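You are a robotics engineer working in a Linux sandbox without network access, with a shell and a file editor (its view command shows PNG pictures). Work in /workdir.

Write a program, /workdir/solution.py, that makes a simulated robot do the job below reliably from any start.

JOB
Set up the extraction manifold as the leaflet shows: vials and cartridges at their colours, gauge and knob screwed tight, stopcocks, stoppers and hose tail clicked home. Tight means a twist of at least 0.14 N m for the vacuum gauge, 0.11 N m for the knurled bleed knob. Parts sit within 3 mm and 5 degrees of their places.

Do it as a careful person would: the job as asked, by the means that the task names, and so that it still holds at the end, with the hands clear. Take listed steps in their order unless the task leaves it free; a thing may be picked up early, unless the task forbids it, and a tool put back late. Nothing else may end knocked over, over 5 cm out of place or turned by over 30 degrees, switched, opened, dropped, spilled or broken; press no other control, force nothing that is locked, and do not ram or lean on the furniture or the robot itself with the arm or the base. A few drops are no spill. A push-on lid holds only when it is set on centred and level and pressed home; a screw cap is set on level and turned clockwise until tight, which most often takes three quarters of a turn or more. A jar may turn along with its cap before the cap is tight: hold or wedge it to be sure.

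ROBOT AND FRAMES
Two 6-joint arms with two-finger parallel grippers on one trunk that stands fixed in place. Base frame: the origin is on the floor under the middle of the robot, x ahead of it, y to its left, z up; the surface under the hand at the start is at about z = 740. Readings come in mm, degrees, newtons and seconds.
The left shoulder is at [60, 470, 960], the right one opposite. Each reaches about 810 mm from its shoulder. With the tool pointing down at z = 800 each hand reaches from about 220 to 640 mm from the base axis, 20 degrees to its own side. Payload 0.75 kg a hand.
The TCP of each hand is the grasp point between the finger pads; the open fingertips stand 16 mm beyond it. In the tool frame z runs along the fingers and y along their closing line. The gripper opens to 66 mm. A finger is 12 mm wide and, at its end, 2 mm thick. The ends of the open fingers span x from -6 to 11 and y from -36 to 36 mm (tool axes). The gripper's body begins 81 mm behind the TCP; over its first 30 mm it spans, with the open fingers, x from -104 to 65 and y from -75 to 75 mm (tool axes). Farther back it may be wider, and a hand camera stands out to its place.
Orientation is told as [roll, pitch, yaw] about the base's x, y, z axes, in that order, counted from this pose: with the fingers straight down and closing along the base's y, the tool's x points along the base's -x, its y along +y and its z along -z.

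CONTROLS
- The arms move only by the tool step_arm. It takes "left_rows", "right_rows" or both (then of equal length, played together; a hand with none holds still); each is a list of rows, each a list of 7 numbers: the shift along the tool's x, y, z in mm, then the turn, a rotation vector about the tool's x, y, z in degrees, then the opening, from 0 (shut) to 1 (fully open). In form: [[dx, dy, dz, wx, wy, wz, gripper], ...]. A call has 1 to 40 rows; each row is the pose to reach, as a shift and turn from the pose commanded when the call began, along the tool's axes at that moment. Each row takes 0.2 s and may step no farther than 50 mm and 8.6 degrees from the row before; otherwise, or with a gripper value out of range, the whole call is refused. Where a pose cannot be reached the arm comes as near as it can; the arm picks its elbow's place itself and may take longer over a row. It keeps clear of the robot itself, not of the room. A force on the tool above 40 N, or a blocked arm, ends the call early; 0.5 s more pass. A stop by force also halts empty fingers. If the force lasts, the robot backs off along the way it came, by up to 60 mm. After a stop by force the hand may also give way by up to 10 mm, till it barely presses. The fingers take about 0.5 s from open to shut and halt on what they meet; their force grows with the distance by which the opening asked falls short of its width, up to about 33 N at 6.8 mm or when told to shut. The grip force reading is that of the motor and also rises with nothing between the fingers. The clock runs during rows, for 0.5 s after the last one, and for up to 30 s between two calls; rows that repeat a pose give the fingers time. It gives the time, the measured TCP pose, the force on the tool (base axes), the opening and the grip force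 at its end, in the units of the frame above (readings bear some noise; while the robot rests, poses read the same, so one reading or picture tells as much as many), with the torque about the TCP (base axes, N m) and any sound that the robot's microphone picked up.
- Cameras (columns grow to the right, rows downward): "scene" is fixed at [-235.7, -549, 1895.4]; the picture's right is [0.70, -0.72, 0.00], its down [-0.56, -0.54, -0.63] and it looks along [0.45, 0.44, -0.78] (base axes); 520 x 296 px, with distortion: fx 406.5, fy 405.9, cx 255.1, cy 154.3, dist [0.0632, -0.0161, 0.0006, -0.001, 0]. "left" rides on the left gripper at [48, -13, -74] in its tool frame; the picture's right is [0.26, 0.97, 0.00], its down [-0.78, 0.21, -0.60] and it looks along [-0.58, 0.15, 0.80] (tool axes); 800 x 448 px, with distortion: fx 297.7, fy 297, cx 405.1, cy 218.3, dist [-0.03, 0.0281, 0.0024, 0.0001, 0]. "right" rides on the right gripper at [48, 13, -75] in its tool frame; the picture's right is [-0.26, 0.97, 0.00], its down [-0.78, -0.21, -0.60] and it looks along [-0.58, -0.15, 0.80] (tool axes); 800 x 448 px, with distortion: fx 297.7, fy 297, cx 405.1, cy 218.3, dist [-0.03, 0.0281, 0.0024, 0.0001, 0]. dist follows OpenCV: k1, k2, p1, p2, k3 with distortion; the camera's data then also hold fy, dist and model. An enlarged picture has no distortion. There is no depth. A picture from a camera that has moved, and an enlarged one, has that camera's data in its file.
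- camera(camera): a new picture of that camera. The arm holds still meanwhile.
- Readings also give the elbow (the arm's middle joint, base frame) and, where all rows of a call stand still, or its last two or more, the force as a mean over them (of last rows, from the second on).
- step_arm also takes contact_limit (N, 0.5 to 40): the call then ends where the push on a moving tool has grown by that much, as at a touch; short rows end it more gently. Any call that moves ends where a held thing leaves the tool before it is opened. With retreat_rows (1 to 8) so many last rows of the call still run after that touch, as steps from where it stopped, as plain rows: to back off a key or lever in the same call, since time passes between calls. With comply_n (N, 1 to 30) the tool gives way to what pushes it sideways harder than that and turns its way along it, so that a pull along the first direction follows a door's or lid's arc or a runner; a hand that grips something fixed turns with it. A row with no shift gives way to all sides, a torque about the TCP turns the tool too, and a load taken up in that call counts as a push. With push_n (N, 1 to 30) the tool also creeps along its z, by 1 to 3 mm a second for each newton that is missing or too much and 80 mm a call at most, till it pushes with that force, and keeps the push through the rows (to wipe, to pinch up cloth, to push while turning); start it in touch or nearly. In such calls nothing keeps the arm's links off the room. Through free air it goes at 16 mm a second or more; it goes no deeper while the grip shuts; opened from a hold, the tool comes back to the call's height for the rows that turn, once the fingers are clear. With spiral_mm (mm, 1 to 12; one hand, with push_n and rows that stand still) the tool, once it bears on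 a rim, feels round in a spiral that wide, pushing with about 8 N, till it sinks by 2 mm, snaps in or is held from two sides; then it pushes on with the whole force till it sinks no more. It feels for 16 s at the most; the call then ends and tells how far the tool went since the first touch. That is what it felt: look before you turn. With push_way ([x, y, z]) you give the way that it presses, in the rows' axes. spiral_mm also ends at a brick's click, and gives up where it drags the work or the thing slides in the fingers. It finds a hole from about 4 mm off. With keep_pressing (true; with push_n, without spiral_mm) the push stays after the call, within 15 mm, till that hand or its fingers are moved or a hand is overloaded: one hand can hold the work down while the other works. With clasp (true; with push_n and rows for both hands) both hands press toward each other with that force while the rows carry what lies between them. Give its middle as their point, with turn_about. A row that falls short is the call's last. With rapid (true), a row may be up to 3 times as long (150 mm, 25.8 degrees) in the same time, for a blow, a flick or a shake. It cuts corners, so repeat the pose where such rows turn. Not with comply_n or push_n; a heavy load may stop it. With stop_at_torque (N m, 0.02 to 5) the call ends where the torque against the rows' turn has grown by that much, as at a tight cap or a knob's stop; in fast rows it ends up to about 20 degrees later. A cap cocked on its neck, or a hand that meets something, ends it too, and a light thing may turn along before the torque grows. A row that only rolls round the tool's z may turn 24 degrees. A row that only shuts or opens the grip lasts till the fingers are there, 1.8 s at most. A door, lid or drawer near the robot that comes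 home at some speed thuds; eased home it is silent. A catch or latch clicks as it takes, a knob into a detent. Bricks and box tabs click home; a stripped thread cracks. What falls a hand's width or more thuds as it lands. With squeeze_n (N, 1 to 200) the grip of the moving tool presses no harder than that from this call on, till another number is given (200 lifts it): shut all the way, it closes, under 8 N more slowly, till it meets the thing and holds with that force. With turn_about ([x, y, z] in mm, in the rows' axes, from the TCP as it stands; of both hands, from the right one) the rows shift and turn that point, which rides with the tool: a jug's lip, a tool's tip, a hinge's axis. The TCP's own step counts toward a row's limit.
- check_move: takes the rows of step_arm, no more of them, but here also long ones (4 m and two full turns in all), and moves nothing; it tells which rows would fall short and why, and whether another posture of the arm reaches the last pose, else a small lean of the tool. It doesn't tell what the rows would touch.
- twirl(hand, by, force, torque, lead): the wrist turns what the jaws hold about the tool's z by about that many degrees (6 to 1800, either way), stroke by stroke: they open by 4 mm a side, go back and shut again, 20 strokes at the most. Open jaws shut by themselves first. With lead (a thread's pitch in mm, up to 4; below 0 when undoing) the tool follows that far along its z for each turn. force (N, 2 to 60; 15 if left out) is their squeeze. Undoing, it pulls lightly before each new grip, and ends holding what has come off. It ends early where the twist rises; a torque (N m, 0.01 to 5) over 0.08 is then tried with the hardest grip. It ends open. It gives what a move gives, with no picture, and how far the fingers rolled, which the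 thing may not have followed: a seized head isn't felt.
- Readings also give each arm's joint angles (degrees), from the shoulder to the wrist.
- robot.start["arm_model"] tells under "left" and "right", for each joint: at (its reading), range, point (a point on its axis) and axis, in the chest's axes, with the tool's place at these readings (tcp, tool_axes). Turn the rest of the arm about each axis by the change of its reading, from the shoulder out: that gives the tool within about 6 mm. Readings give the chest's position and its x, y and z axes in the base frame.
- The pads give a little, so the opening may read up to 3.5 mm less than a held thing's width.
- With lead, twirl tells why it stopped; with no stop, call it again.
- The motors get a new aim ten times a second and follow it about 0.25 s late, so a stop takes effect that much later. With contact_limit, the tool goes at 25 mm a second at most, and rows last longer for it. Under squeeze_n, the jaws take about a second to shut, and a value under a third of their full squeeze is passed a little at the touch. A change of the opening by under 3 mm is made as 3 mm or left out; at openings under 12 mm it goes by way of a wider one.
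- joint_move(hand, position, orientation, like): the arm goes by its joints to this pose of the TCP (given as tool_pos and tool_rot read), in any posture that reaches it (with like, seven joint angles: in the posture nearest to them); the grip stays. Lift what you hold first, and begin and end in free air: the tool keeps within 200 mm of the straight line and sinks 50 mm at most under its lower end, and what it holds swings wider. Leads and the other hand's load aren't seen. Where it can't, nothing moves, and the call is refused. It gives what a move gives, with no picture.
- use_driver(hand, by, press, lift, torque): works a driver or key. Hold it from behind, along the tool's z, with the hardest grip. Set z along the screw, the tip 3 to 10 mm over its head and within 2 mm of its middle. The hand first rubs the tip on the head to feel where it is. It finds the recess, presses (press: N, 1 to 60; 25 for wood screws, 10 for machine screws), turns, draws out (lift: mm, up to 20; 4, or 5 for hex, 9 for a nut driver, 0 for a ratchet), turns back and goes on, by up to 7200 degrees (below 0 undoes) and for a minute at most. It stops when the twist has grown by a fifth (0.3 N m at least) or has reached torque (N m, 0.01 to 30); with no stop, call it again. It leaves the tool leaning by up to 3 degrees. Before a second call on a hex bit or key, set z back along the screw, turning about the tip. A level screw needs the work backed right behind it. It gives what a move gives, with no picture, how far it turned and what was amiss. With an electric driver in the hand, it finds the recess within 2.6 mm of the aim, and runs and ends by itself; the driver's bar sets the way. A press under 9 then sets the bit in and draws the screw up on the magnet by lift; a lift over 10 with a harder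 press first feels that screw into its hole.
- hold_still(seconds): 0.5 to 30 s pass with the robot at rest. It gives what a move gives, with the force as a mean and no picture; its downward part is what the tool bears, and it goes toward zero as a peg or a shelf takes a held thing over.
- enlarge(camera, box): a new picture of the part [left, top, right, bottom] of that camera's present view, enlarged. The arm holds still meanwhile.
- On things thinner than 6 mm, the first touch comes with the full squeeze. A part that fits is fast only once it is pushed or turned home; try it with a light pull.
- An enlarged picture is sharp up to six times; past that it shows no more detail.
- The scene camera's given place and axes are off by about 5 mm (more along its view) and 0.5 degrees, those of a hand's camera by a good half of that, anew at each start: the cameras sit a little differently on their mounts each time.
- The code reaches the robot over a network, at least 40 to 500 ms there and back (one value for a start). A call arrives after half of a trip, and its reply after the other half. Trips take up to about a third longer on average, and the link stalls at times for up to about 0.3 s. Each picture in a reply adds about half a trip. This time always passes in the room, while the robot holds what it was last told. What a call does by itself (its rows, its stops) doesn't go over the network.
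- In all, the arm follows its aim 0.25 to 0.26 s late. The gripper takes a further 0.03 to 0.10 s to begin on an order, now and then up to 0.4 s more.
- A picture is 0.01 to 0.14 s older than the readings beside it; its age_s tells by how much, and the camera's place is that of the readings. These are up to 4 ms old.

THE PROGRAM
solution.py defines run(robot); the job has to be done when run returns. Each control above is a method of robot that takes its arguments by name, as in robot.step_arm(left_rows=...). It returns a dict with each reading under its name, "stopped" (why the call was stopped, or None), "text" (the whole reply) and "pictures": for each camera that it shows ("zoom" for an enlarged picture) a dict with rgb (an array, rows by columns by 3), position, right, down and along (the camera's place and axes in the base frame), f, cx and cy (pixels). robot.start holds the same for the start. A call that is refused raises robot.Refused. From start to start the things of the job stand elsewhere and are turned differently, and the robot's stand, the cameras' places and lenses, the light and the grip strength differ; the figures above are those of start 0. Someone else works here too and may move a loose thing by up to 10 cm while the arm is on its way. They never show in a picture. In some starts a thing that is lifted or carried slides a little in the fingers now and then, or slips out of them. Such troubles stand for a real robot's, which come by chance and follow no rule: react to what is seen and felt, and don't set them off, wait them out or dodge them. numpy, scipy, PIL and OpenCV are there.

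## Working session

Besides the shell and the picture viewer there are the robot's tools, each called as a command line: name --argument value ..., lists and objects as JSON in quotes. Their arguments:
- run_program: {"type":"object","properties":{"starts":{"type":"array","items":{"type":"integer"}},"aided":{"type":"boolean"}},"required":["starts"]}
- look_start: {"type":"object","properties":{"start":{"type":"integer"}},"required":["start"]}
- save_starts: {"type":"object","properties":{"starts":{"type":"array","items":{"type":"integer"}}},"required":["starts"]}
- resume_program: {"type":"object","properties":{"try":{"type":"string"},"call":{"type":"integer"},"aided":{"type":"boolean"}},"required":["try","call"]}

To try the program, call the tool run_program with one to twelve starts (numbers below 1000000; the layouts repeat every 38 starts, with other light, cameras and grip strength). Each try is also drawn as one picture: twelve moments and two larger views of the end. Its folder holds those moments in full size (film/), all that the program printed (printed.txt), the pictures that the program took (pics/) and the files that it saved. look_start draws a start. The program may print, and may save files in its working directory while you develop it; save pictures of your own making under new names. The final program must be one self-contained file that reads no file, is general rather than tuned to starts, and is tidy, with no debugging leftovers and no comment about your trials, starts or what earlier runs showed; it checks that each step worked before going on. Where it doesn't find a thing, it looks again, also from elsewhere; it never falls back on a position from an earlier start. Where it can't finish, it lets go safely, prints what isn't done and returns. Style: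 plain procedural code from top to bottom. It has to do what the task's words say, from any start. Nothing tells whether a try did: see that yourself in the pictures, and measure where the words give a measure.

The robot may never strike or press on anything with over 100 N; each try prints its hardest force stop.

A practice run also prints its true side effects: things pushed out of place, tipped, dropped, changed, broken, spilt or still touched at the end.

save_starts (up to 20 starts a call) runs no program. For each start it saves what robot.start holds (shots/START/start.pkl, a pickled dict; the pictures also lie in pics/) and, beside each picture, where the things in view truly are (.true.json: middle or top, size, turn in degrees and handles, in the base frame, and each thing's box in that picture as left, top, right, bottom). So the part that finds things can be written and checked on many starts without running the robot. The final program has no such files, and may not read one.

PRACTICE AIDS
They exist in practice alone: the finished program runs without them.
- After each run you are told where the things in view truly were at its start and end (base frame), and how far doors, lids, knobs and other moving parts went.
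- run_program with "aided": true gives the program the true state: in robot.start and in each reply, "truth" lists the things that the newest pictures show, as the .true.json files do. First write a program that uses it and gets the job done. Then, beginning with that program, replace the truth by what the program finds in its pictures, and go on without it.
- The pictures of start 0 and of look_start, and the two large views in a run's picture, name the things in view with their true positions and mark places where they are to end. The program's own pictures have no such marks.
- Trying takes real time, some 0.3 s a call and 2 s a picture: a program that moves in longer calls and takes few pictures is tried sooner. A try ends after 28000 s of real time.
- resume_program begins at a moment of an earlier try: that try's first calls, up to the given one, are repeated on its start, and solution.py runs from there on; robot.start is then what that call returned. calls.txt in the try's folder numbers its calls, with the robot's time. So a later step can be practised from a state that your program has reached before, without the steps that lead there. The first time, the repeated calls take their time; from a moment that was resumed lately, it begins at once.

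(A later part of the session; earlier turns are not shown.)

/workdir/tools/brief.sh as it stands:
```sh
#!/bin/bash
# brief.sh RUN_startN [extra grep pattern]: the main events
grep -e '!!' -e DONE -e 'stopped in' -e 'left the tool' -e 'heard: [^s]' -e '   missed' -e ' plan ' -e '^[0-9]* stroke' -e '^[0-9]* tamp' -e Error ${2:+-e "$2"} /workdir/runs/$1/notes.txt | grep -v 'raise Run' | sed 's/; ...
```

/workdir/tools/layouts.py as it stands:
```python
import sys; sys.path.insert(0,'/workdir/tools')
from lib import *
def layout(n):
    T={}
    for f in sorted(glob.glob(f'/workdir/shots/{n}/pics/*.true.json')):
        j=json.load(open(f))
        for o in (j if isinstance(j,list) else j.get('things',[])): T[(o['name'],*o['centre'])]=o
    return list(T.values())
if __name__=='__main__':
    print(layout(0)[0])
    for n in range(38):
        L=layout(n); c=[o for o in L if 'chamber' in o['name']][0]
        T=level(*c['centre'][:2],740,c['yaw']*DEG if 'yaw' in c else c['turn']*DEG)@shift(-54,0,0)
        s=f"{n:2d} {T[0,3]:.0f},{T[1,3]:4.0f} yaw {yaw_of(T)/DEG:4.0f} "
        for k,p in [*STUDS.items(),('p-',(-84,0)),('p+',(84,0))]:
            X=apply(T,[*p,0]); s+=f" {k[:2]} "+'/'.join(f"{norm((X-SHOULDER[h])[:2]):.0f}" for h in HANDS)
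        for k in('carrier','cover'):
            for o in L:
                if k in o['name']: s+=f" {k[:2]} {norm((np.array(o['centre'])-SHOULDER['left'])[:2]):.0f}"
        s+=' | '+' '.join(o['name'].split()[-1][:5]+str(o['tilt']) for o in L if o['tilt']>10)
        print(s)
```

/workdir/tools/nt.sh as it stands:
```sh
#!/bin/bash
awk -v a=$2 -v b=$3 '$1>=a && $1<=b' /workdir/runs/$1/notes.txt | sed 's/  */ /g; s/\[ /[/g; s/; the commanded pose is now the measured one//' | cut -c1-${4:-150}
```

View /workdir/v/m.png

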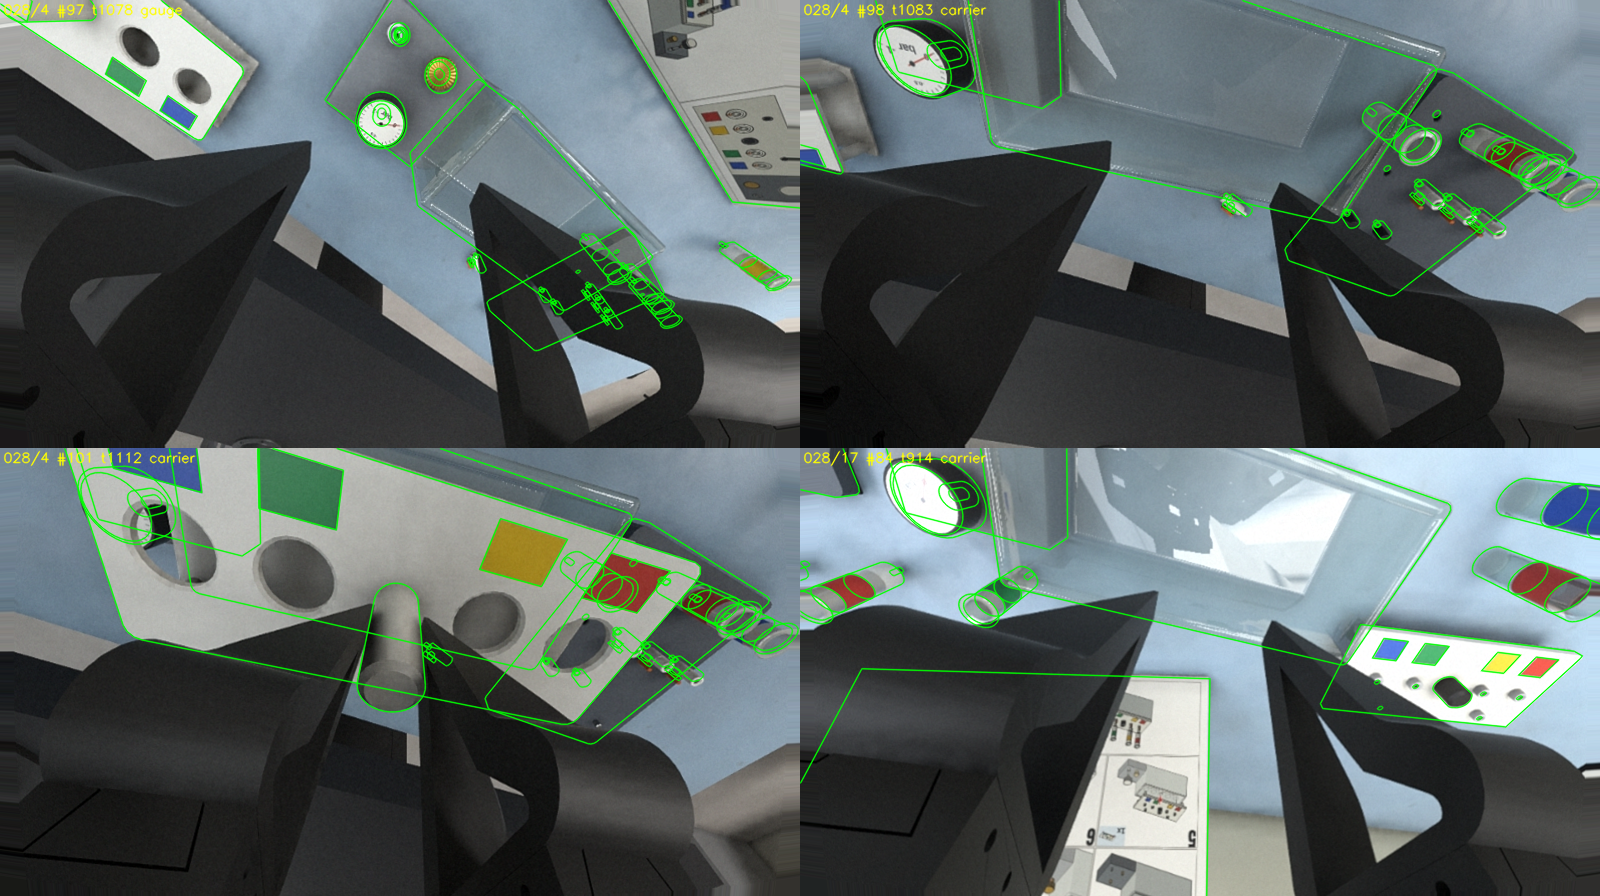

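```bash
cd /workdir; for r in 027_start9 027_start10 027_start11 028_start6 028_start16 028_start2; do echo == $r; awk '/plan carrier|plan cover/{on=1} on&&/ sink | missed|DONE|plate chamber/{print} /DONE/{on=0}' runs/$r/notes.txt | sed 's/  */ /g; s/\[ /[/g; s/ sd .*//; s/plate chamber/ch/' | cut -c1-62 | awk '{$1=""; printf "%s;", $0} END{print ""}' | sed 's/\] \[[^;]*;/];/g' | cut -c1-900; done
```

```text
== 027_start9
 ch 0.89 119 [2.03 1.08 -0.29 -0.18 0.03 -0.16]; sink 0 [-1.08 0.56 105.68]; sink 0 [-0.14 0.34 102.57]; ch 0.87 78 [-0.56 0.49 0.21 0.15 -0.02 -0.03]; sink 0 [-0.22 0.41 0.36]; ch 0.93 111 [-0.11 -0.75 -0.69 -0.13 0.02 0.04]; DONE carrier; ch 0.94 143 [0.87 -0.37 0.66 0.15 -0.07 0.02]; sink 0 [-0.57 1.09 22. ]; sink 0 [-0.31 0.85 18.01]; sink 0 [0.01 0.5 12.31]; sink 0 [-0.1 0.43 6.33]; sink 0 [-0.66 0.77 0.93]; sink 0 [0.04 0.41 0.12]; DONE cover;
== 027_start10
 ch 0.83 139 [0.17 0.29 0.09 -0.05 0.29 0.08]; ch 0.81 140 [-0.06 -0.82 -0.17 0.04 -0.27 0.09]; sink 0 [-0.6 0.12 105.03]; sink 0 [-0.29 0.17 100.62]; ch 0.85 46 [0. -0.76 0.48 -0.1 -0.08 -0.08]; sink 0 [-0. -0.13 0.41]; ch 0.90 116 [-0.39 1.08 -0.3 0.09 0.09 -0.09]; DONE carrier; ch 0.89 147 [0.22 -0.07 -0.05 0.01 0.09 0.01]; sink 0 [0.12 0.89 20.25]; sink 0 [-0.66 0.3 17.04]; sink 0 [-0.24 0.05 10.63]; sink 0 [-0.26 0.12 4.61]; sink 0 [0.02 0.01 0.2 ]; DONE cover;
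== 027_start11
 ch 0.78 138 [0.97 0.79 0.3 -0.21 -0.02 0.1 ]; sink 0 [1.09 0.47 104.82]; sink 0 [1.02 0.34 101.82]; ch 0.60 16 [0. 0.99 0.45 0.01 0.04 -0.41]; sink 0 [2.13 -2.29 1.41]; sink 5 [2.23 -2. 1.32]; sink 10 [2.37 -2.05 1.23]; sink 0 [1.64 -1.53 1.21]; sink 5 [1.68 -1.53 1.13]; sink 10 [1.79 -1.54 1.13]; sink 0 [1.44 -1.65 1.54]; sink 5 [1.71 -1.45 1.23]; sink 10 [1.7 -1.45 1.14]; ch 0.88 115 [-0.54 -0.22 0.33 -0.01 0.12 0.02]; ch 0.78 167 [-0.02 0.63 -0.19 -0.18 0.01 -0.55]; ch 0.80 140 [0.27 0.46 -0.38 -0.04 -0.09 -0.15]; ch 0.68 152 [-1.72 -1.67 1.29 0.11 -0.31 0.51]; ch 0.83 136 [1.61 0.91 -0.9 0.25 0.49 -0.29]; sink 0 [-0.52 -0.4 104.56]; sink 0 [-0.25 -0.84 101.45]; ch 0.63 18 [-0. -1.39 0.43 -0.1 -0.26 0.11]; sink 0 [1.84 -1.08 1.45]; sink 5 [2.03 -0.96 1.26]; sink 10 [1.98 -0.99 1.15]; sink 0 [1.65 -0.44 1.24]; sink 0 [1.64 -0.43 1.15]; sink 5 [1.68 -0.29 1.05]; sink 10 [1.82 -0.23 1.0
== 028_start6
 ch 0.86 78 [0.77 -0.3 1.55 -0.11 0.14 -0.08]; sink 0 [-1.25 1.01 103.03]; sink 0 [-1.13 1.2 98.04]; ch 0.77 59 [-2.83 0.13 0.15 -0.03 0.12 -0.22]; sink 0 [-0.03 -1.11 0.77]; sink 0 [-0.66 -0.68 0.77]; ch 0.89 90 [-0.42 0.61 0.67 0.03 -0.14 0.13]; DONE carrier; ch 0.85 104 [-2.11 -0.31 -0.85 0.06 -0.01 0.1 ]; sink 0 [-0.84 0.03 24.67]; sink 0 [-2.26 0.29 20.27]; sink 0 [-2.19 0.46 19.87]; sink 5 [-3.18 1.83 16.65]; sink 0 [-4.77 2.04 11.55]; sink 0 [-4.67 1.97 10.56]; sink 5 [-5.45 1.85 9.45]; sink 10 [-4.84 2.1 -0.12]; ch 0.00 0 [0. -0. -1.17 -0.05 -0.06 0. ]; ch 0.00 0 [0. -0. -1.17 -0.05 -0.06 0. ]; ch 0.73 59 [3.77 -0.29 -1.53 -0.08 -0.02 0.22]; sink 0 [-1.25 1.26 17.82]; sink 0 [-1.49 1.62 11.03]; sink 0 [-1.56 1.56 4.72]; sink 0 [-0.29 0.48 1.72]; sink 5 [-0.22 0.42 1.72]; sink 10 [-0.09 0.34 1.62]; DONE cover;
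== 028_start16
 ch 0.77 130 [0.26 -0.76 -0.15 -0.02 -0.1 -0.05]; sink 0 [0.14 -0.37 106.77]; sink 0 [-0.23 -0.17 102.66]; ch 0.74 24 [0. 0.05 0.2 -0.06 0.03 -0.23]; sink 0 [0.15 -0.6 1.44]; sink 0 [0.44 -0.41 1.15]; sink 5 [0.86 -0.06 0.56]; ch 0.89 98 [-0.19 0.11 -0.02 0.02 -0.06 -0.16]; DONE carrier; ch 0.91 131 [-4.25 -0.51 0.55 -0.09 -0.02 -0.06]; sink 0 [-0.15 -0.05 24.03]; sink 0 [0.42 -0.24 21.23]; sink 5 [-0.7 -0.12 17.52]; sink 0 [-0.7 -0.13 17.11]; sink 5 [-0.93 -0.82 13.92]; sink 0 [0.28 -1.05 13.52]; sink 5 [-0.2 -1.28 12.01]; sink 10 [-0.08 -1.31 11.91]; missed 11.91 [0.42 -0.24 -2.77]; sink 0 [0.21 0.1 23.62]; sink 0 [0.13 -0.34 21.54]; sink 5 [-0.73 0.21 20.53]; sink 10 [-2.56 1.11 12.03]; sink 0 [-1.49 -0.1 11.2 ]; sink 5 [-1.53 -0.27 11.31]; sink 10 [-1.48 -0.2 11.2 ]; missed 11.20 [0.13 -0.34 -2.46]; sink 0 [0.81 -0.86 24.19]; sink 0 [1.39 -1.47 22.7 ]; sink 5 [0.98 -1.25 22.09]; sink
== 028_start2
 ch 0.88 130 [-0.07 0.54 0.18 0.07 -0.34 -0.29]; sink 0 [0.19 0.45 104.53]; sink 0 [0.25 0.39 100.52]; ch 0.68 36 [0. 0.41 1.32 -0. 0.15 -0.12]; sink 0 [0.37 -0.1 0.53]; ch 0.85 79 [-0.45 0.27 0.69 -0. 0.17 -0.04]; DONE carrier; ch 0.92 111 [2.14 -0.86 -0.59 0. -0.09 -0.17]; sink 0 [-0.65 0.85 21.09]; sink 0 [0.27 0.97 19.1 ]; sink 0 [0.35 1.78 13.41]; sink 0 [0.84 1.51 9.79]; sink 0 [0.43 1.6 5. ]; sink 0 [0.47 1.97 1. ]; sink 0 [0.32 1.79 0.5 ]; DONE cover;
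```

```bash
cd /workdir; for s in 6 16; do bash tools/brief.sh 028_start$s | cut -c1-420; done; t=$(grep "plan cover" runs/028_start16/notes.txt | head -1 | cut -d' ' -f1); bash tools/nt.sh 028_start16 $t $((t+130)) 120 | grep -v arrive
```

```text
 248 plan hose tail right tilt 100 h7.25 total 17.78 ('leaning', ([285., -32., 750.])); 296 plan hose tail right tilt 90 h7.25 total 15.27 ('leaning', ([369., -26., 750.])); 343 plan hose tail left tilt -50 h7.25 total 7.74 ; -> 395
 395 plan gauge right tilt 30 h28.20 total 3.08 ; 445 stroke gauge left 4.54 285 0; -> 582
 582 plan knob right tilt 40 h20 total 7.30 ; missed 4.62; 652 stroke knob left 8.99 90 20; -> 992
 1018 plan carrier left tilt 10 h76 total 2.59 ; -> 1081
 1081 plan red vial left tilt 40 h89 total 4.78 ; -> 1130
 1130 plan yellow vial left tilt 20 h77 total 3.64 ; -> 1179
 1179 plan green vial left tilt 0 h83 total 2.68 ; -> 1226
 1226 plan blue vial left tilt 0 h83 total 2.62 ; -> 1271
 1271 plan cover left tilt 10 h50.75 total 1.71 ; 1319 !! the cover does not sit in its place; 1339 !! the carrier is nowhere to be seen; 1341 plan cover left tilt 10 h50.75 total 1.76 ; -> 1389
 1389 plan stopper right tilt 40 h21.50 total 4.49 ; -> 1447
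 1447 plan stopper right tilt 30 h21.50 total 3.67 ; -> 1489
 1497 plan stopcock right tilt 0 h29.80 total 8.29 ('plugged', ([ 316., -246., 750.])); 1535 plan stopcock right tilt 50 h34.50 total 4.70 ; -> 1585
 1595 plan stopcock right tilt 10 h29.80 total 8.26 ('plugged', ([ 316., -246., 750.])); 1631 plan stopcock right tilt 50 h34.50 total 4.73 ; 1688 tamp left 20 1.55; -> 1724
 1748 plan stopcock right tilt -90 h29.80 total 20.65 ('lying', ([337., 8., 747.])); 1765 !! the stopcock is not where it was; 1795 plan stopcock right tilt 60 h29.80 total 14.20 ('plugged', ([ 371., -224., 751.])); 1816 !! the fingers missed the stopcock; 1827 plan stopcock right tilt -70 h34.50 total 16.60 (None, ([454., 88., 872.])); 1869 plan stopcock left tilt 0 h29.80 total 2.53 ; -> 1918
 1918 plan stopcock right tilt 70 h29.80 total 9.37 ; 1954 !! the right arm cannot go straight there; missed 7.39 7.88 8.01 7.53 8.12 8.04 8.14 7.91 7.86 7.71; 2153 plan stopcock right tilt 60 h34.50 total 6.22 ; 2169 !! out of the right arm's reach; 2200 plan stopcock right tilt 40 h34.50 total 4.68 ; 2247 tamp left 0 0.47; -> 2274
 2274 plan red cartridge right tilt 50 h50 total 3.39 ; -> 2328
 2328 plan yellow cartridge right tilt 50 h50 total 4.28 ; -> 2367
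 2367 plan green cartridge right tilt 40 h41.67 total 2.75 ; -> 2404
 2404 plan blue cartridge right tilt 40 h33.33 total 3.83 ; -> 2454

 305 plan hose tail right tilt -60 h31 total 17.44 ; 364 tamp left 0 0.50; -> 391
 391 plan gauge right tilt 10 h23.40 total 2.32 ; 442 stroke gauge left 4.56 285 0; -> 578
 578 plan knob right tilt 30 h20 total 4.88 ; missed 4.46; 638 stroke knob left 8.81 90 -20; -> 945
 945 plan carrier left tilt 0 h71 total 1.92 ; -> 1004
 1004 plan red vial left tilt 10 h83 total 2.91 ; -> 1053
 1053 plan yellow vial left tilt 0 h83 total 2.60 ; -> 1096
 1096 plan green vial left tilt 0 h83 total 2.52 ; -> 1146
 1146 plan blue vial left tilt 0 h83 total 2.51 ; -> 1212
 1212 plan cover left tilt 0 h50.75 total 1.66 ; missed 11.91 11.20 11.36; 1327 !! the cover does not sit in its place; 1346 !! the carrier is nowhere to be seen; 1347 plan cover left tilt 0 h50.75 total 1.71 ; -> 1395
 1395 plan stopper left tilt 30 h21.50 total 4.95 ; -> 1440
 1440 plan stopper right tilt 30 h21.50 total 3.65 ; missed 7.77; -> 1501
 1510 plan stopcock right tilt 0 h29.80 total 7.46 ('plugged', ([ 331., -143., 751.])); 1554 plan stopcock left tilt 30 h29.80 total 3.84 ; -> 1602
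 1615 plan stopcock right tilt 50 h29.80 total 7.39 ; 1658 tamp left 0 0.47; -> 1688
 1703 plan stopcock right tilt 70 h34.50 total 11.22 ; 1747 !! the stopcock does not sit in its place; 1765 plan stopcock left tilt 0 h25.10 total 2.54 ; -> 1804
 1818 plan stopcock right tilt -80 h29.80 total 18.72 ('lying', ([208., -52., 747.])); 1844 !! the stopcock sits badly in the fingers; 1871 plan stopcock right tilt 90 h34.50 total 17.83 ('lying', ([234., -16., 747.])); 1918 plan stopcock right tilt 60 h29.80 total 8.10 ; missed 6.55; 1990 plan stopcock left tilt 0 h29.80 total 2.84 ; -> 2029
 2029 plan red cartridge right tilt 40 h41.67 total 7.98 ('plugged', ([ 331., -143., 748.])); 2079 plan red cartridge left tilt 40 h41.67 total 3 ; 2112 !! the cover is not where it was; 2158 plan red cartridge left tilt 40 h41.67 total 3.07 ; -> 2206
 2206 plan yellow cartridge right tilt 60 h58.33 total 5.11 ; 2253 !! the yellow cartridge does not sit in its place; -> 2274
 2274 plan green cartridge right tilt 40 h41.67 total 2.80 ; -> 2316
 2316 plan blue cartridge right tilt 40 h41.67 total 3.18 ; -> 2357

1212 refit blue vial 0.53 0.67 237 [-0.88 0.4 -0.44] [0.19 0.47 0.25] [-0.01 0. 1. 752.74]
1212 off blue vial [0.78 -0.56 -0.44 0.64 0. -134.04]
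1212 DONE blue vial
1212 off cover [-139.59 -359.78 -91.16 -0.12 -0.1 101.07]
1212 plan cover left tilt 0 height 50.75 grip 0.91 take 1.28 total 1.66 direct 1.66 False
1220 plate chamber 0.91 131 [-4.25 -0.51 0.55 -0.09 -0.02 -0.06] sd [0.63 1.11 0.48 0.07]
1225 plate cover 0.97 309 [-0.34 -0.13 -0.78 -0.12 0.07 0.01] sd [0.09 0.07 0.13 0.04]
1234 closed 23.50 of 23.80 9.30
1234 closed 23.20 of 23.80 31.80
1237 grip cover 0 0.96 282 [-0.17 -0.03 0. ] [0.02 -0.09 -0.18]
1237 turn 0.39
1243 grip cover 0 0.84 281 [-0.03 0.02 -0.02] [-0.01 -0.1 -0.01]
1252 sink 0 [-0.15 -0.05 24.03] [-0.8, 0.3, 2.3] 23.20
1253 sink 0 [0.42 -0.24 21.23] [2.5, -3.2, 4.9] 23.20
1254 sink 5 [-0.7 -0.12 17.52] [-6.7, 2.9, 4.3] 23.50
1256 sink 0 [-0.7 -0.13 17.11] [-0.2, -1.5, 8.0] 23.50
1257 sink 5 [-0.93 -0.82 13.92] [-7.7, 4.5, 5.2] 23.50
1259 sink 0 [0.28 -1.05 13.52] [-0.1, -1.7, 8.5] 23.80
1260 sink 5 [-0.2 -1.28 12.01] [0.8, -1.9, 11.1] 23.80
1262 sink 10 [-0.08 -1.31 11.91] [-8.5, 4.4, 14.6] 23.80
1262 missed 11.91 [0.42 -0.24 -2.77]
1267 grip cover 0 0.82 292 [-2.69 3.36 -0.7 ] [-4.02 -3.11 0.12]
1276 sink 0 [0.21 0.1 23.62] [4.3, -4.0, 4.4] 23.50
1278 sink 0 [0.13 -0.34 21.54] [6.7, -6.2, 7.7] 23.80
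1279 sink 5 [-0.73 0.21 20.53] [-8.6, 5.1, 4.5] 23.80
1280 sink 10 [-2.56 1.11 12.03] [-3.7, -0.5, 6.7] 24.90
1282 sink 0 [-1.49 -0.1 11.2 ] [6.4, -7.2, 14.8] 24.90
1283 sink 5 [-1.53 -0.27 11.31] [-4.9, 3.0, 9.8] 24.90
1285 sink 10 [-1.48 -0.2 11.2 ] [4.5, -5.8, 19.5] 24.90
1285 missed 11.20 [0.13 -0.34 -2.46]
1290 grip cover 0 0.87 286 [-2.15 0.55 -0.43] [-0.83 -1.95 1.82]
1296 sink 0 [0.81 -0.86 24.19] [2.6, -1.6, 1.4] 23.80
1297 sink 0 [1.39 -1.47 22.7 ] [2.8, -2.1, 7.1] 23.80
1299 sink 5 [0.98 -1.25 22.09] [-5.8, 3.9, 6.5] 23.80
1300 sink 10 [-1.28 -0.92 14.18] [-1.8, -0.5, 7.7] 24.60
1302 sink 0 [-0.83 -1.25 11.36] [7.6, -7.9, 13.5] 24.90
1303 sink 5 [-0.67 -1.42 11.36] [8.9, -8.9, 16.6] 24.90
1304 sink 10 [-0.64 -1.44 11.36] [1.7, -2.9, 17.8] 24.90
1305 missed 11.36 [2.14 -0.72 -1.3 ]
1310 grip cover 0 0.86 282 [-3.02 -0.38 -0.22] [0.27 -2.95 1.55]
1317 sink 0 [-1.31 0.56 21. ] [3.5, -3.4, 1.0] 23.80
1319 sink 0 [-1.82 -0.16 18.89] [-3.7, 2.6, 2.2] 23.80
1320 sink 0 [-2.44 -2.48 16.78] [-4.7, 1.8, 5.2] 23.50
1322 sink 5 [-2.73 0.13 5.5 ] [-9.3, 5.7, -2.9] 23.20
1323 sink 0 [-2.55 -1.69 -0.64] [9.5, -9.9, 11.7] 23.80
1327 plate cover 0.92 279 [3.37 1.05 -0.45 0.19 -0.02 -0.02] sd [0.1 0.07 0.14 0.05]
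1327 off cover [3.37 1.05 -0.45 0.19 -0.02 -0.02]
1327 plate chamber 0.00 0 [-0. 0. -0.55 0.01 0.11 0. ] sd [31.62 31.62 31.62 1802.5 ]
1327 off cover [3.37 1.05 -0.45 0.19 -0.02 -0.02]
1327 !! the cover does not sit in its place
1331 plate carrier 0.00 0 [-0. 0. -1.62 0.05 0.1 0. ] sd [31.62 31.62 31.62 1802.5 ]
1331 plate carrier 0.00 0 [-0. 0. -1.62 0.05 0.1 0. ] sd [31.62 31.62 31.62 1802.5 ]
1334 plate carrier 0.00 0 [-0. 0. -1.62 0.05 0.1 0. ] sd [31.62 31.62 31.62 1802.5 ]
1334 plate carrier 0.00 0 [-0. 0. -1.62 0.05 0.1 0. ] sd [31.62 31.62 31.62 1802.5 ]
1337 plate carrier 0.00 10 [-0. 0. -1.62 0.05 0.1 0. ] sd [31.62 31.62 31.62 1802.5 ]
1337 plate carrier 0.00 10 [-0. 0. -1.62 0.05 0.1 0. ] sd [31.62 31.62 31.62 1802.5 ]
1339 plate carrier 0.00 0 [-0. 0. -1.62 0.05 0.1 0. ] sd [31.62 31.62 31.62 1802.5 ]
1339 plate carrier 0.00 0 [-0. 0. -1.62 0.05 0.1 0. ] sd [31.62 31.62 31.62 1802.5 ]
1342 plate carrier 0.15 43 [0.33 -2.22 -1.71 0.08 0.09 1.34] sd [31.12 31.57 31.57 59. ]
1342 plate carrier 0.12 39 [0.08 -4. -1.63 0.06 0.1 0.23] sd [31.62 31.62 31.62 311.03]
```

```bash
cd /workdir; t=$(grep "plan gauge" runs/028_start13/notes.txt | head -1 | cut -d' ' -f1); bash tools/brief.sh 028_start13 | cut -c1-500; t2=$(grep "stroke gauge" runs/028_start13/notes.txt | head -1 | cut -d' ' -f1); bash tools/nt.sh 028_start13 $((t2-22)) $((t2+60)) 170 | grep -v arrive; echo; grep -h -A9 "stroke gauge" runs/028_start{4,6,16,17,2}/notes.txt | grep "   stroke" | sed 's/  */ /g; s/\[ /[/g' | cut -c1-120
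```

```text
 289 plan hose tail left tilt 100 h7.25 total 14.80 ('leaning', ([270., 114., 750.])); 327 !! the hose tail has not stayed where it was put; 338 plan hose tail left tilt -50 h7.25 total 7.53 ; -> 405
 405 plan gauge left tilt 30 h28.20 total 2.95 ; 455 stroke gauge left 4.52 285 0; 517 !! the fingers missed the gauge; 559 !! no grip for the gauge;******** 658 !! STOP no grip for the gauge;
435 grip gauge 0 0.85 300 [0. 0.02 0.03] [-0.58 -0.06 -0.93]
435 plate chamber 0.75 188 [-0.26 0.13 0.27 -0.34 -0.36 0.15] sd [0.35 0.28 0.43 0.1 ]
448 sink 0 [-0.6 0.56 2.04] [-4.5, 5.0, 3.5] 42.20
449 sink 0 [-0.37 0. -0.36] [-7.1, 9.1, 4.4] 42.20
455 refit gauge 0.95 0.95 359 [-0.38 -0.11 -0.28] [-0.14 0.1 -0.11] [-0. 0. 1. 784.86]
455 off gauge [0.11 -0.38 -0.28 0.12 0.22 -164.19]
455 stroke gauge left 4.52 285.00 0 False
461 refit gauge 0.95 0.95 362 [-0.7 -0.02 -0.52] [-0.1 0.23 -0.1 ] [-0. -0. 1. 784.61]
478 stroke 0.00 short 0.30 [0.02, 0.13, 0.08] [-0.2, 1.2, -1.0] [1.14 -1.57 1.24] 58.20 0.00
502 stroke 0.00 short -0.17 [-0.24, -0.28, 0.03] [-2.4, 1.1, -4.5] [3.58 -3.39 6.23] 42.60 15.80
502 resistance -0.05 0

953 stroke 0.00 short -0.07 [-0.12, -0.25, 0.01] [5.1, -2.9, -5.7] [-0.97 -0.35 0.35] 58.20 0.00
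976 stroke 0.00 short 0.43 [-0.1, -0.06, 0.06] [6.2, -2.3, -10.8] [0.01 0.01 -0.11] 42.90 15.70
1000 stroke 285.00 short 0.21 [-0.13, -0.25, 0.08] [-0.8, -0.1, -7.9] [-1.06 -0.26 -0.59] 42.40 16.40
1025 stroke 570.00 short 0.41 [-0.18, 0.02, 0.03] [6.9, -4.6, -0.9] [-1.3 -0.03 -1.11] 42.90 16.50
473 stroke 0.00 short -0.10 [0.3, 0.16, -0.04] [7.5, -11.1, -3.1] [-0.24 -0.42 1.65] 58.00 0.10
495 stroke 0.00 short 0.20 [-0.16, -0.24, 0.04] [0.8, -1.4, -10.4] [-0.53 1.12 -1.14] 42.50 15.90
518 stroke 285.00 short 0.28 [-0.15, -0.3, -0.01] [-5.2, 8.1, 0.8] [1.03 1.14 -0.36] 42.80 15.40
470 stroke 0.00 short 0.13 [-0.05, -0.05, -0.02] [-5.7, 8.7, 0.9] [-3. 4.2 -4.15] 58.00 0.00
491 stroke 0.00 short 0.35 [0.0, 0.01, 0.07] [1.3, -1.2, 3.6] [3.3 -1.21 1.65] 42.60 15.20
515 stroke 285.00 short 0.22 [0.19, 0.14, 0.08] [2.8, -6.4, -7.3] [-0.33 0.37 -0.82] 42.90 15.90
473 stroke 0.00 short -0.15 [-0.1, -0.32, 0.07] [-1.3, 0.7, -0.6] [-0.66 -1.16 0.94] 58.40 0.10
495 stroke 0.00 short 0.03 [-0.23, 0.0, 0.13] [-0.8, 0.2, -10.1] [-1.1 -0.67 -1.71] 42.70 16.40
518 stroke 285.00 short 0.13 [0.03, 0.18, 0.06] [5.5, -5.0, -6.5] [-1.97 -0.72 -2.91] 42.70 15.70
398 stroke 0.00 short -0.15 [0.29, -0.23, 0.04] [-6.3, -6.9, 1.0] [-0.34 0.58 -3.65] 58.30 0.00
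420 stroke 0.00 short 0.13 [-0.01, -0.15, 0.07] [-5.6, -7.2, 5.0] [0.24 0.33 1.74] 42.50 17.60
443 stroke 285.00 short -0.10 [0.2, -0.25, 0.06] [-6.1, -6.7, -2.2] [0.17 -0.61 -2.4 ] 43.10 16.90
467 stroke 570.00 short -0.13 [0.22, -0.3, -0.01] [-8.8, -11.0, 5.4] [0.02 -0.31 0.48] 42.50 16.80
```

```bash
cd /workdir; bash tools/brief.sh 028_start2 | tail -4 | cut -c1-600; grep "no grip stopcock" runs/028_start2/notes.txt | head -3;  grep "seen stopcock" runs/028_start2/notes.txt | tail -4; t=$(grep "no grip stopcock" runs/028_start2/notes.txt | head -1 | cut -d' ' -f1); python tools/show.py c2 o 028_start2 t$((t-8))-$((t+12)) | head -c 300; cat tools/t_plan.py
```

```text
 1340 plan stopcock right tilt 40 h34.50 total 4.93 ; 1405 tamp left 0 0.43; -> 1429
 1445 plan stopcock right tilt 40 h34.50 total 5.64 ; 1479 !! the stopcock does not sit in its place; 1498 plan stopcock left tilt 0 h29.80 total 2.88 ; -> 1540
 1555 plan stopcock right tilt -90 h34.50 total 44.03 ('lying', ([274., 48., 747.])); 1582 !! the stopcock sits badly in the fingers; 1604 plan stopcock left tilt -40 h29.80 total 14.80 (None, ([524., 212., 870.])); 1660 plan stopcock left tilt 0 h25.10 total 2.41 ; -> 1708
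 1720 !! no grip for the stopcock;********* 1808 !! STOP no grip for the stopcock;
1720 no grip stopcock inf 0.66
1720 no grip stopcock inf 0.67
1730 no grip stopcock inf 0.66
1781 seen stopcock lying 0.97 [ 399. -154.  746.] 91
1790 seen stopcock lying 0.88 [ 399. -154.  745.] 90
1798 seen stopcock lying 0.92 [ 399. -154.  745.] 90
1808 seen stopcock lying 0.82 [ 400. -154.  746.] 90
import sys; sys.path.insert(0,'/workdir/tools')
from lib import *
import lib
from layouts import layout
def from_truth(n):
    restore('W_start0'); S.errors={h:np.zeros(15) for h in HANDS}; keep=[t for t in S.things if t.kind=='leaflet']; S.things=[]
    for o in layout(n):
        w=o['name'].split(); k=next((k for k in SHAPES if all(x in w for x in k.split())),None)
        if 'gauge' in w: k='gauge'
        if k is None: print('?',o['name']); continue
        c=np.array(o['centre']); yaw=o['yaw']*DEG; z=o['foot_top_z'][0]
        if k in PLATES: S.things.append(Record(kind=k,shape=SHAPES[k],T=level(*c[:2],740,yaw)@shift(-54*(k=='chamber'),0,0)))
        elif k in RESTS:
            modes=[m for m in RESTS[k] if (m.name in('lying',))==(o['tilt']>45)]
            m=next((m for m in modes if bool(m.sunk)==(745<z<754)),modes[0])
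            S.things.append(Record(kind=k,shape=SHAPES[k],T=level(*c[:2],758 if z>745 else 740,yaw if o['tilt']>45 else S.random.uniform(0,6))@m.T,mode=m))
    return S.things
def play(verbose=True):
    for h in HANDS: S.q[h]=joints_for(h,pose(about(2,SIDE[h]*.5)@TOOL_DOWN,PARKING[h]))
    done=[]
    for t in S.things: t.tried=[]
    for step in seats():
        for kind,g in sorted(step,key=lambda s:-min(norm(pose_at(s[1])[:3,3]-SHOULDER[h]) for h in HANDS)):
            t=next((t for t in known(kind) if not any(t is d for d in done)),None)
            if t is None: continue
            done.append(t)
            for n in range(5):
                t0=time.time()
                try: m=plan(t,g)
                except Trouble as e: print('   !!!!',t.kind,e,getattr(t,'mode',Record(name='')).name,t.T[:3,3]); break
                if time.time()-t0>4: print('     ',round(time.time()-t0,1),'s')
                t.T=pose_at(m.place); t.mode=m.place.mode or Record(name='port')
                if m.place is g: break
            t.T=pose_at(g)
if __name__=='__main__':
    for n in sys.argv[1:]:
        restore(f'W_start{n}'); S.grips={}; S.load=dict.fromkeys(HANDS,0.); print('=====',n); play()
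```

View /workdir/v/m.png

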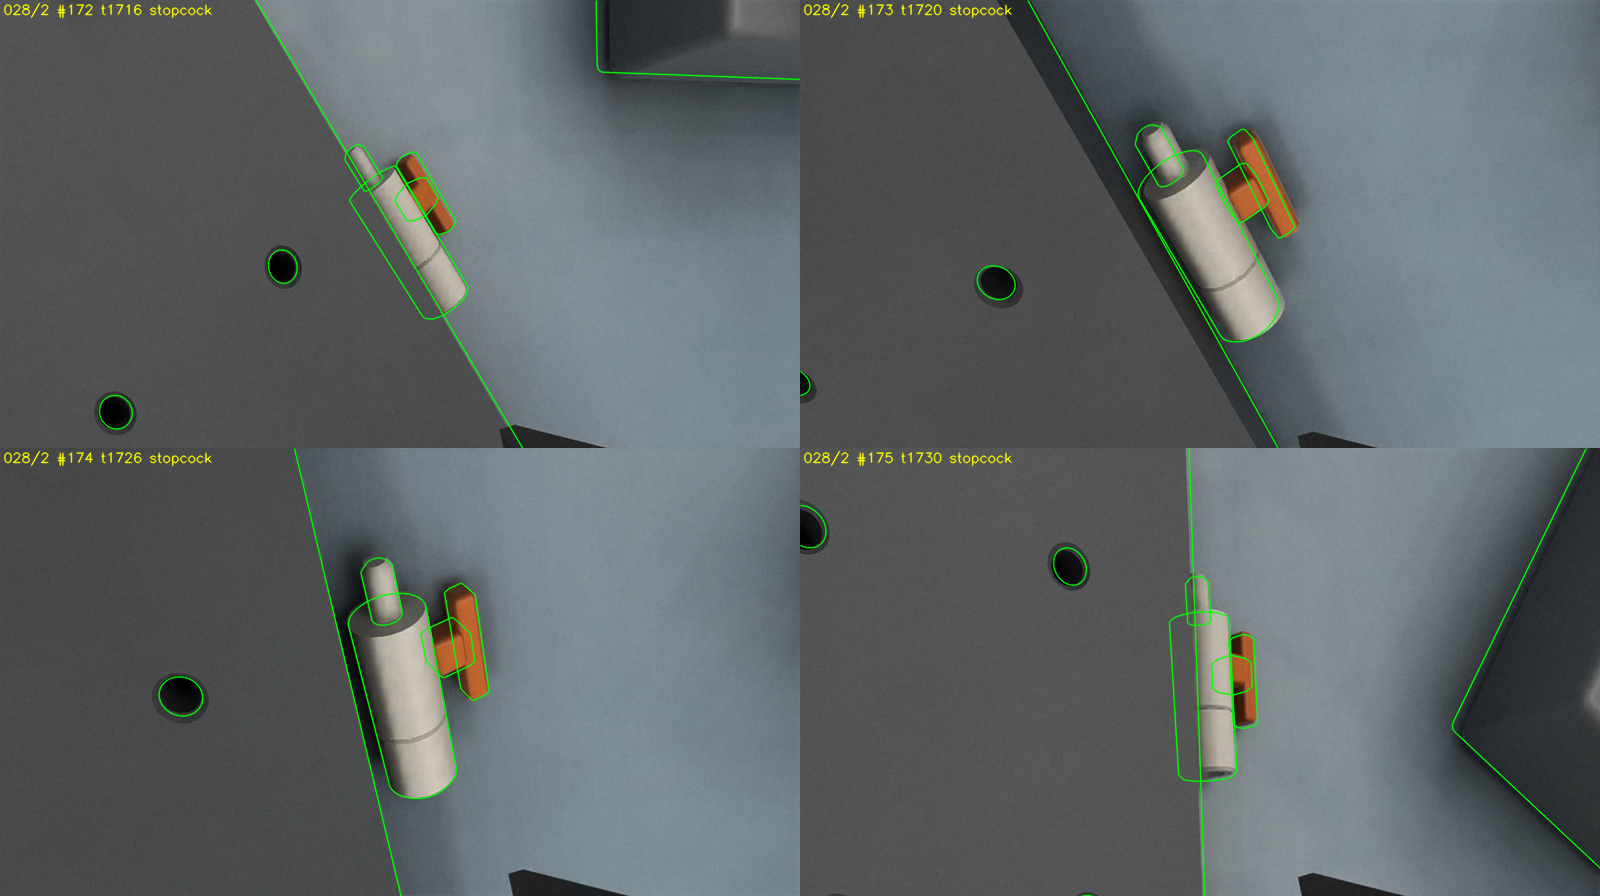

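```bash
cd /workdir; cat tools/layouts.py | head -30; grep "seen stopcock" runs/028_start2/notes.txt | head -8; python - <<'E'
import sys; sys.path.insert(0,'/workdir/tools')
from layouts import layout
for o in layout(2):
    if 'stopcock' in o['name'] or 'tray' in o['name']: print(o)
E
grep -n "plate tray" runs/028_start2/notes.txt | cut -c1-100; ls runs/028_start2; grep -h "left the tool" runs/02[3-8]*/notes.txt | cut -c1-150
```

```text
import sys; sys.path.insert(0,'/workdir/tools')
from lib import *
def layout(n):
    T={}
    for f in sorted(glob.glob(f'/workdir/shots/{n}/pics/*.true.json')):
        j=json.load(open(f))
        for o in (j if isinstance(j,list) else j.get('things',[])): T[(o['name'],*o['centre'])]=o
    return list(T.values())
if __name__=='__main__':
    print(layout(0)[0])
    for n in range(38):
        L=layout(n); c=[o for o in L if 'chamber' in o['name']][0]
        T=level(*c['centre'][:2],740,c['yaw']*DEG if 'yaw' in c else c['turn']*DEG)@shift(-54,0,0)
        s=f"{n:2d} {T[0,3]:.0f},{T[1,3]:4.0f} yaw {yaw_of(T)/DEG:4.0f} "
        for k,p in [*STUDS.items(),('p-',(-84,0)),('p+',(84,0))]:
            X=apply(T,[*p,0]); s+=f" {k[:2]} "+'/'.join(f"{norm((X-SHOULDER[h])[:2]):.0f}" for h in HANDS)
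        for k in('carrier','cover'):
            for o in L:
                if k in o['name']: s+=f" {k[:2]} {norm((np.array(o['centre'])-SHOULDER['left'])[:2]):.0f}"
        s+=' | '+' '.join(o['name'].split()[-1][:5]+str(o['tilt']) for o in L if o['tilt']>10)
        print(s)
208 seen stopcock lying 0.88 [ 451. -420.  746.] 89
208 seen stopcock plugged 0.87 [ 447. -229.  769.] 0
208 seen stopcock plugged 0.87 [ 447. -273.  769.] 0
208 seen stopcock lying 0.80 [ 399. -154.  747.] 91
1340 seen stopcock plugged 0.96 [ 446. -229.  769.] 0
1405 seen stopcock None 0.83 [434.  70. 891.] 1
1445 seen stopcock plugged 0.95 [ 447. -273.  769.] 0
1498 seen stopcock None 0.68 [458. 107. 891.] 2
{'name': 'stopcock', 'centre': [398.0, -153.0, 745.0], 'size': [12.0, 20.0, 38.0], 'yaw': 91.0, 'tilt': 90, 'foot_top_z': [737.0, 753.0], 'box': [261, 196, 267, 202]}
{'name': 'stopcock', 'centre': [441.0, -233.0, 769.0], 'size': [12.0, 20.0, 38.0], 'yaw': -90.0, 'tilt': 0, 'foot_top_z': [750.0, 788.0], 'box': [287, 205, 294, 212]}
{'name': 'stopcock', 'centre': [441.0, -277.0, 769.0], 'size': [12.0, 20.0, 38.0], 'yaw': -90.0, 'tilt': 0, 'foot_top_z': [750.0, 788.0], 'box': [295, 217, 302, 225]}
{'name': 'stopcock', 'centre': [445.0, -423.0, 745.0], 'size': [12.0, 20.0, 38.0], 'yaw': 163.0, 'tilt': 90, 'foot_top_z': [737.0, 753.0], 'box': [322, 259, 330, 273]}
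calls.txt
film
film.png
log.pkl
notes.txt
pics
printed.txt
solution.py
views
216    >> 107 step_arm stopped in row 8 (right hand): the held thing left the tool; the commanded pose is now the measured one
216 !! the right hand was stopped: stopped in row 8 (right hand): the held thing left the tool; the commanded pose is now the measured one
470    >> 241 step_arm stopped in row 10 (right hand): the held thing left the tool; the commanded pose is now the measured one
470 !! the right hand was stopped: stopped in row 10 (right hand): the held thing left the tool; the commanded pose is now the measured one
32    >> 15 step_arm stopped in row 6 (left hand): the held thing left the tool; the commanded pose is now the measured one
32 !! the left arm was stopped on its way: stopped in row 6 (left hand): the held thing left the tool; the commanded pose is now the measured one
161    >> 70 step_arm stopped in row 9 (right hand): the held thing left the tool; the commanded pose is now the measured one
161 !! the right arm was stopped on its way: stopped in row 9 (right hand): the held thing left the tool; the commanded pose is now the measured one
599    >> 294 step_arm stopped in row 4 (left hand): the held thing left the tool; the commanded pose is now the measured one
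599 !! the left arm was stopped on its way: stopped in row 4 (left hand): the held thing left the tool; the commanded pose is now the measured one
1324    >> 612 step_arm stopped in row 8 (left hand): the held thing left the tool; the commanded pose is now the measured one
1324 !! the left hand was stopped: stopped in row 8 (left hand): the held thing left the tool; the commanded pose is now the measured one
```

```bash
cd /workdir; sed -n 1,135p src/30_views.py; sed -n 1,75p src/50_find.py; free -m
```

```text
# ------------------------------------------------------------------ pictures

TABLE_TINT = np.array([140., 165., 190.])
# For each material, as seen where the table has the tint above: the ranges of
# log brightness, log (red / green) and log (blue / green), and how fast the likeness falls outside them.
MATERIALS = {
    "table": [((4.75, 5.45, .15), (-.21, -.135, .025), (.11, .17, .025))],
    "tray": [((4.45, 4.8, .1), (-.1, -.04, .025), (.06, .12, .025)), ((3.7, 4.45, .12), (-.125, -.06, .02), (.02, .13, .02))],
    "block": [((4.8, 5.25, .12), (-.09, -.02, .025), (.03, .09, .025)), ((4.05, 4.8, .1), (-.13, -.07, .02), (.05, .13, .02))],
    "white": [((5.15, 6., .2), (-.05, .07, .025), (-.05, .05, .025))],
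    "pale": [((4.6, 6., .2), (-.05, .07, .025), (-.06, .04, .025))],
    "milky": [((3.8, 6., .2), (-.05, .07, .025), (-.06, .04, .025))],
    "clear": [((2., 6., .3), (-.05, .2, .025), (-.2, .04, .025))],
    "ground": [((4.5, 5.45, .12), (-.21, -.135, .025), (.11, .17, .025)), ((4.42, 4.8, .1), (-.1, -.055, .02), (.07, .12, .02))],
    "black": [((2., 4.1, .12), (-.12, .08, .05), (-.05, .16, .05)), ((4.1, 4.45, .08), (-.05, .02, .015), (0, .06, .015))],
    "hole": [((2., 5., .2), (-.1, .1, .06), (-.1, .15, .06))],
    "glass": [((4.5, 5.4, .2), (-.16, -.05, .025), (.02, .1, .025))],
    "red": [((4., 5.4, .2), (.55, 1.6, .15), (-.15, .25, .07))],
    "orange": [((4., 5.4, .2), (.35, .9, .1), (-.8, -.22, .07))],
    "yellow": [((4.3, 5.5, .2), (.05, .3, .07), (-1.8, -.6, .18))],
    "brass": [((2.9, 5.6, .2), (.05, .35, .07), (-1.3, -.35, .12))],
    "green": [((3.8, 5.2, .2), (-1.4, -.45, .12), (-.7, -.2, .1))],
    "blue": [((3.8, 5.2, .2), (-.8, -.2, .1), (.45, 1.2, .1))],
}
STUFF = {name: k for k, name in enumerate(MATERIALS)}
AROUND = np.array([STUFF["table" if name in ("tray", "block") else "ground"] for name in STUFF])
FAINT = np.array([{"clear": 1, "black": .55, "milky": .55}.get(name, 0) for name in STUFF])  # may be told by contrast alone


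def learn_colours(hand, gain):
    """Tabulates, for a camera with this cast, how much each colour looks like each material."""
    rgb = np.indices((64, 64, 64), np.float32).reshape(3, -1) * 4 + 1.5
    r, g, b = rgb * np.float32(gain)[:, None] + 12
    tinted = np.maximum(np.clip((250 - rgb.max(0)) / 10, 0, 1), rgb.min(0) < 205)
    tones = np.log((r + g + b) / 3), tinted * np.log(r / g), tinted * np.log(b / g)
    table = []
    for looks in MATERIALS.values():
        beyond = np.min([sum(((t - t.clip(low, high)) / fall) ** 2 for t, (low, high, fall) in zip(tones, ranges))
                         for ranges in looks], 0)
        table.append((255 / (1 + .25 * beyond) ** 2).astype(np.uint8))
    S.gain[hand] = gain
    S.likeness[hand] = np.array(table)


def colour_codes(rgb):
    levels = rgb.astype(np.int32) >> 2
    return levels[..., 0] << 12 | levels[..., 1] << 6 | levels[..., 2]


def suits(hand, codes, inner, outer):
    """From -1 to 1: how much more colours look like the inner material than like the outer one."""
    return (S.likeness[hand][inner, codes] - S.likeness[hand][outer, codes].astype(np.float32)) / 255


PICTURE = np.array([800, 448])


def make_view(hand, picture, q, width):
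    """A picture without distortion, with the arm's state and a mask of the fingers."""
    rgb, f = np.ascontiguousarray(picture["rgb"]), float(picture["f"])
    centre = np.array([picture["cx"], picture["cy"]], float)
    blank = np.zeros(rgb.shape[:2], np.uint8)
    if np.any(picture.get("dist", 0)):
        lens, plain = (np.array([[f, 0, centre[0]], [0, fy, centre[1]], [0, 0, 1]]) for fy in (picture.get("fy", f), f))
        maps = cv2.initUndistortRectifyMap(lens, np.array(picture["dist"], float), None, plain, blank.shape[::-1], cv2.CV_32F)
        rgb = cv2.remap(rgb, *maps, cv2.INTER_CUBIC, borderMode=cv2.BORDER_REPLICATE)
        blank = cv2.remap(blank, *maps, cv2.INTER_NEAREST, borderValue=1)
    view = Record(hand=hand, rgb=rgb, blank=blank, f=f, centre=centre, q=np.array(q), width=width, maps={})
    view.hidden = finger_mask(view, (-1, 1), 3)
    return view


def pixels(view, X):
    """Where points, given in the camera's frame, lie in the picture."""
    return X[..., :2] / np.maximum(X[..., 2:], 1.) * view.f + view.centre


def sample(image, uv):
    uv = np.asarray(uv, np.float32)
    flat = uv.reshape(-1, uv.shape[-2], 2)
    values = cv2.remap(image, flat[..., 0], flat[..., 1], cv2.INTER_LINEAR, borderMode=cv2.BORDER_REPLICATE)
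    return values.reshape(uv.shape[:-1] + image.shape[2:])


def look_up(image, uv, outside):
    u, v = np.moveaxis(np.rint(uv).astype(int), -1, 0)
    inside = (u >= 2) & (u < image.shape[1] - 2) & (v >= 2) & (v < image.shape[0] - 2)
    return np.where(inside, image[v * inside, u * inside], outside)


def back_to_front(pieces, eye):
    least, most = np.array([p.least for p in pieces]), np.array([p.most for p in pieces])
    beyond = least[:, None] >= most - .005
    before = (beyond & (eye > most)).any(2) | (beyond.transpose(1, 0, 2) & (eye < least)).any(2)
    before = before & ~before.T | ((most[:, 2] == least[:, 2]) & (eye[2] > most[:, 2]))[:, None] & (np.arange(len(pieces)) == 0)
    before[0, 0] = False
    left, order = list(range(len(pieces))), []
    while left:
        order.append(pieces[left.pop(int(before[left][:, left].sum(1).argmin()))])
    return order


def crossings(a, b, height_a, height_b):
    """Where the lines from points a to points b pass through height 0."""
    return a + (b - a) * (height_a / (height_a - height_b + 1e-12))[..., None]


def outline_of(view, T, points):
    """The corners of a convex piece's outline, as far as it lies before the camera and within the picture."""
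    depth = apply(T, points)[:, 2] - 4
    if depth.min() < 0:
        ahead = depth > 0
        points = np.vstack([points[ahead], *crossings(points[ahead, None], points[~ahead], depth[ahead, None], depth[~ahead])])
    if len(points) == 0:
        return points
    uv = pixels(view, apply(T, points))
    points = points[cv2.convexHull(uv.astype(np.float32), returnPoints=False)[:, 0]]
    for axis, sign in np.argwhere(np.c_[uv.min(0) < -20, uv.max(0) > PICTURE + 20]):
        X = apply(T, points)
        inside = (X[:, axis] * view.f + X[:, 2] * (view.centre[axis] + 20 - sign * (PICTURE[axis] + 40))) * (1 - 2 * sign)
        onward = crossings(points, np.roll(points, -1, 0), inside, np.roll(inside, -1))
        points = np.stack([points, onward], 1)[np.c_[inside > 0, (inside > 0) != np.roll(inside > 0, -1)]]
    return points


def paint(view, T, shape):
    """Draws a shape whose pose in the camera's frame is T: which piece each pixel shows, and their outlines."""
    labels, outlines = np.zeros(view.rgb.shape[:2], np.uint8), []
    for p in back_to_front([p for p in shape if p.stuff], inv(T)[:3, 3]):
        X = outline_of(view, T, p.points)
        if len(X) > 2:
            outlines.append((p.stuff, X, pixels(view, apply(T, X))))
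            cv2.fillConvexPoly(labels, np.rint(outlines[-1][2] * 16).astype(np.int32), len(outlines), shift=4)


# ------------------------------------------------------------------ finding things

BENCH = np.array([[150., -560.], [850., 950.]])


def material_map(view, stuff):
    """For each pixel, how much it looks like a material, from 1 to 255; 0 where the fingers are."""
    if stuff not in view.maps:
        likeness, k, smooth = S.likeness[view.hand], STUFF[stuff], cv2.blur(view.rgb, (3, 3))
        if stuff == "clear":
            contrast = cv2.morphologyEx(smooth[..., 1], cv2.MORPH_GRADIENT, np.ones((5, 5), np.uint8))
            looks = np.clip((contrast * np.float32(S.gain[view.hand][1]) - 10) * 10, 0, 255).astype(np.uint8)
        elif stuff in ("table", "ground"):
            looks = likeness[k][colour_codes(smooth)]
        else:
            looks = cv2.subtract(likeness[k], likeness[AROUND[k]]).ravel()[colour_codes(smooth)]
        view.maps[stuff] = np.maximum(looks, 1) * (view.hidden == 0)
    return view.maps[stuff]


def slant(view, z, corner, cell, size):
    """For each spot of a level map, the sine of the angle at which the view looks down on it, from the vertical."""
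    x, y, height = np.float32(camera_of(view)[:3, 3] - [*corner, z])
    aside = (cell * np.arange(size[0], dtype="f") - x) ** 2 + ((cell * np.arange(size[1], dtype="f") - y) ** 2)[:, None]
    return np.sqrt(aside / (aside + height ** 2))


def layer_map(views, stuff, z, corner, cell, size):
    """A map of the level plane at height z: how much each spot looks like the material, over the views that see it."""
    total, seen = np.zeros(size[::-1], np.float32), np.zeros(size[::-1], np.float32)
    for view in views:
        plane = (inv(camera_of(view)) @ [[cell, 0, corner[0]], [0, cell, corner[1]], [0, 0, z], [0, 0, 1]])[:3]
        lens = np.array([[view.f, 0, view.centre[0]], [0, view.f, view.centre[1]], [0, 0, 1]])
        layer = cv2.warpPerspective(material_map(view, stuff), lens @ plane, size,
                                    flags=cv2.INTER_NEAREST | cv2.WARP_INVERSE_MAP)
        slope = plane[2].astype(np.float32)
        depth = slope[0] * np.arange(size[0], dtype="f") + (slope[1] * np.arange(size[1], dtype="f") + slope[2])[:, None]
        weight = ((layer > 0) & (depth > 40) & (depth < 800)) * np.minimum(np.float32(view.f) / np.maximum(depth, 40), 2)
        if stuff in COLOUR_PLACES and z > TABLE + 44:
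            weight *= .01 + slant(view, z, corner, cell, size) ** 4
        total += weight * layer
        seen += weight
    return total / (255 * (seen + .03)), seen


def vote(views, probes, region, cell, yaws, count, apart, allowed=None, maps=None):
    """The best places (x, y, yaw, score) for a pattern of probes: groups of material, weight, height and points."""
    margin = int(max(72, *[norm(np.array(p[3])).max() for p in probes]) / cell) + 2
    inner = np.ceil((region[1] - region[0]) / cell).astype(int)
    size, maps = tuple(int(n) for n in inner + 2 * margin), {} if maps is None else maps
    for stuff, _, z, _ in probes:
        if (stuff, z, size) not in maps:
            maps[stuff, z, size] = layer_map(views, stuff, z, region[0] - margin * cell, cell, size)[0]
    layers = [maps[stuff, z, size] * np.float32(weight / len(points)) for stuff, weight, z, points in probes]
    best, best_yaw = np.full(inner[::-1], -9., np.float32), np.zeros(inner[::-1], np.float32)
    for yaw in yaws:
        score = np.zeros_like(best)
        for layer, probe in zip(layers, probes):
            for i, j in np.rint(np.array(probe[3]) @ about(2, yaw)[:2, :2].T / cell).astype(int) + margin:
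                score += layer[j:j + inner[1], i:i + inner[0]]
        best_yaw[score > best] = yaw
        np.maximum(best, score, out=best)
    if allowed is not None:
        best[~allowed] = -9
    places = []
    for _ in range(count):
        j, i = np.unravel_index(best.argmax(), best.shape)
        places.append((*(region[0] + cell * np.array([i, j])), float(best_yaw[j, i]), float(best[j, i])))
        cv2.circle(best, (int(i), int(j)), int(apart / cell), -9., -1)
    return places


def part_probes(kind, mode, height):
               total        used        free      shared  buff/cache   available
Mem:            3984         379        3535          13         315        3605
Swap:              0           0           0
```

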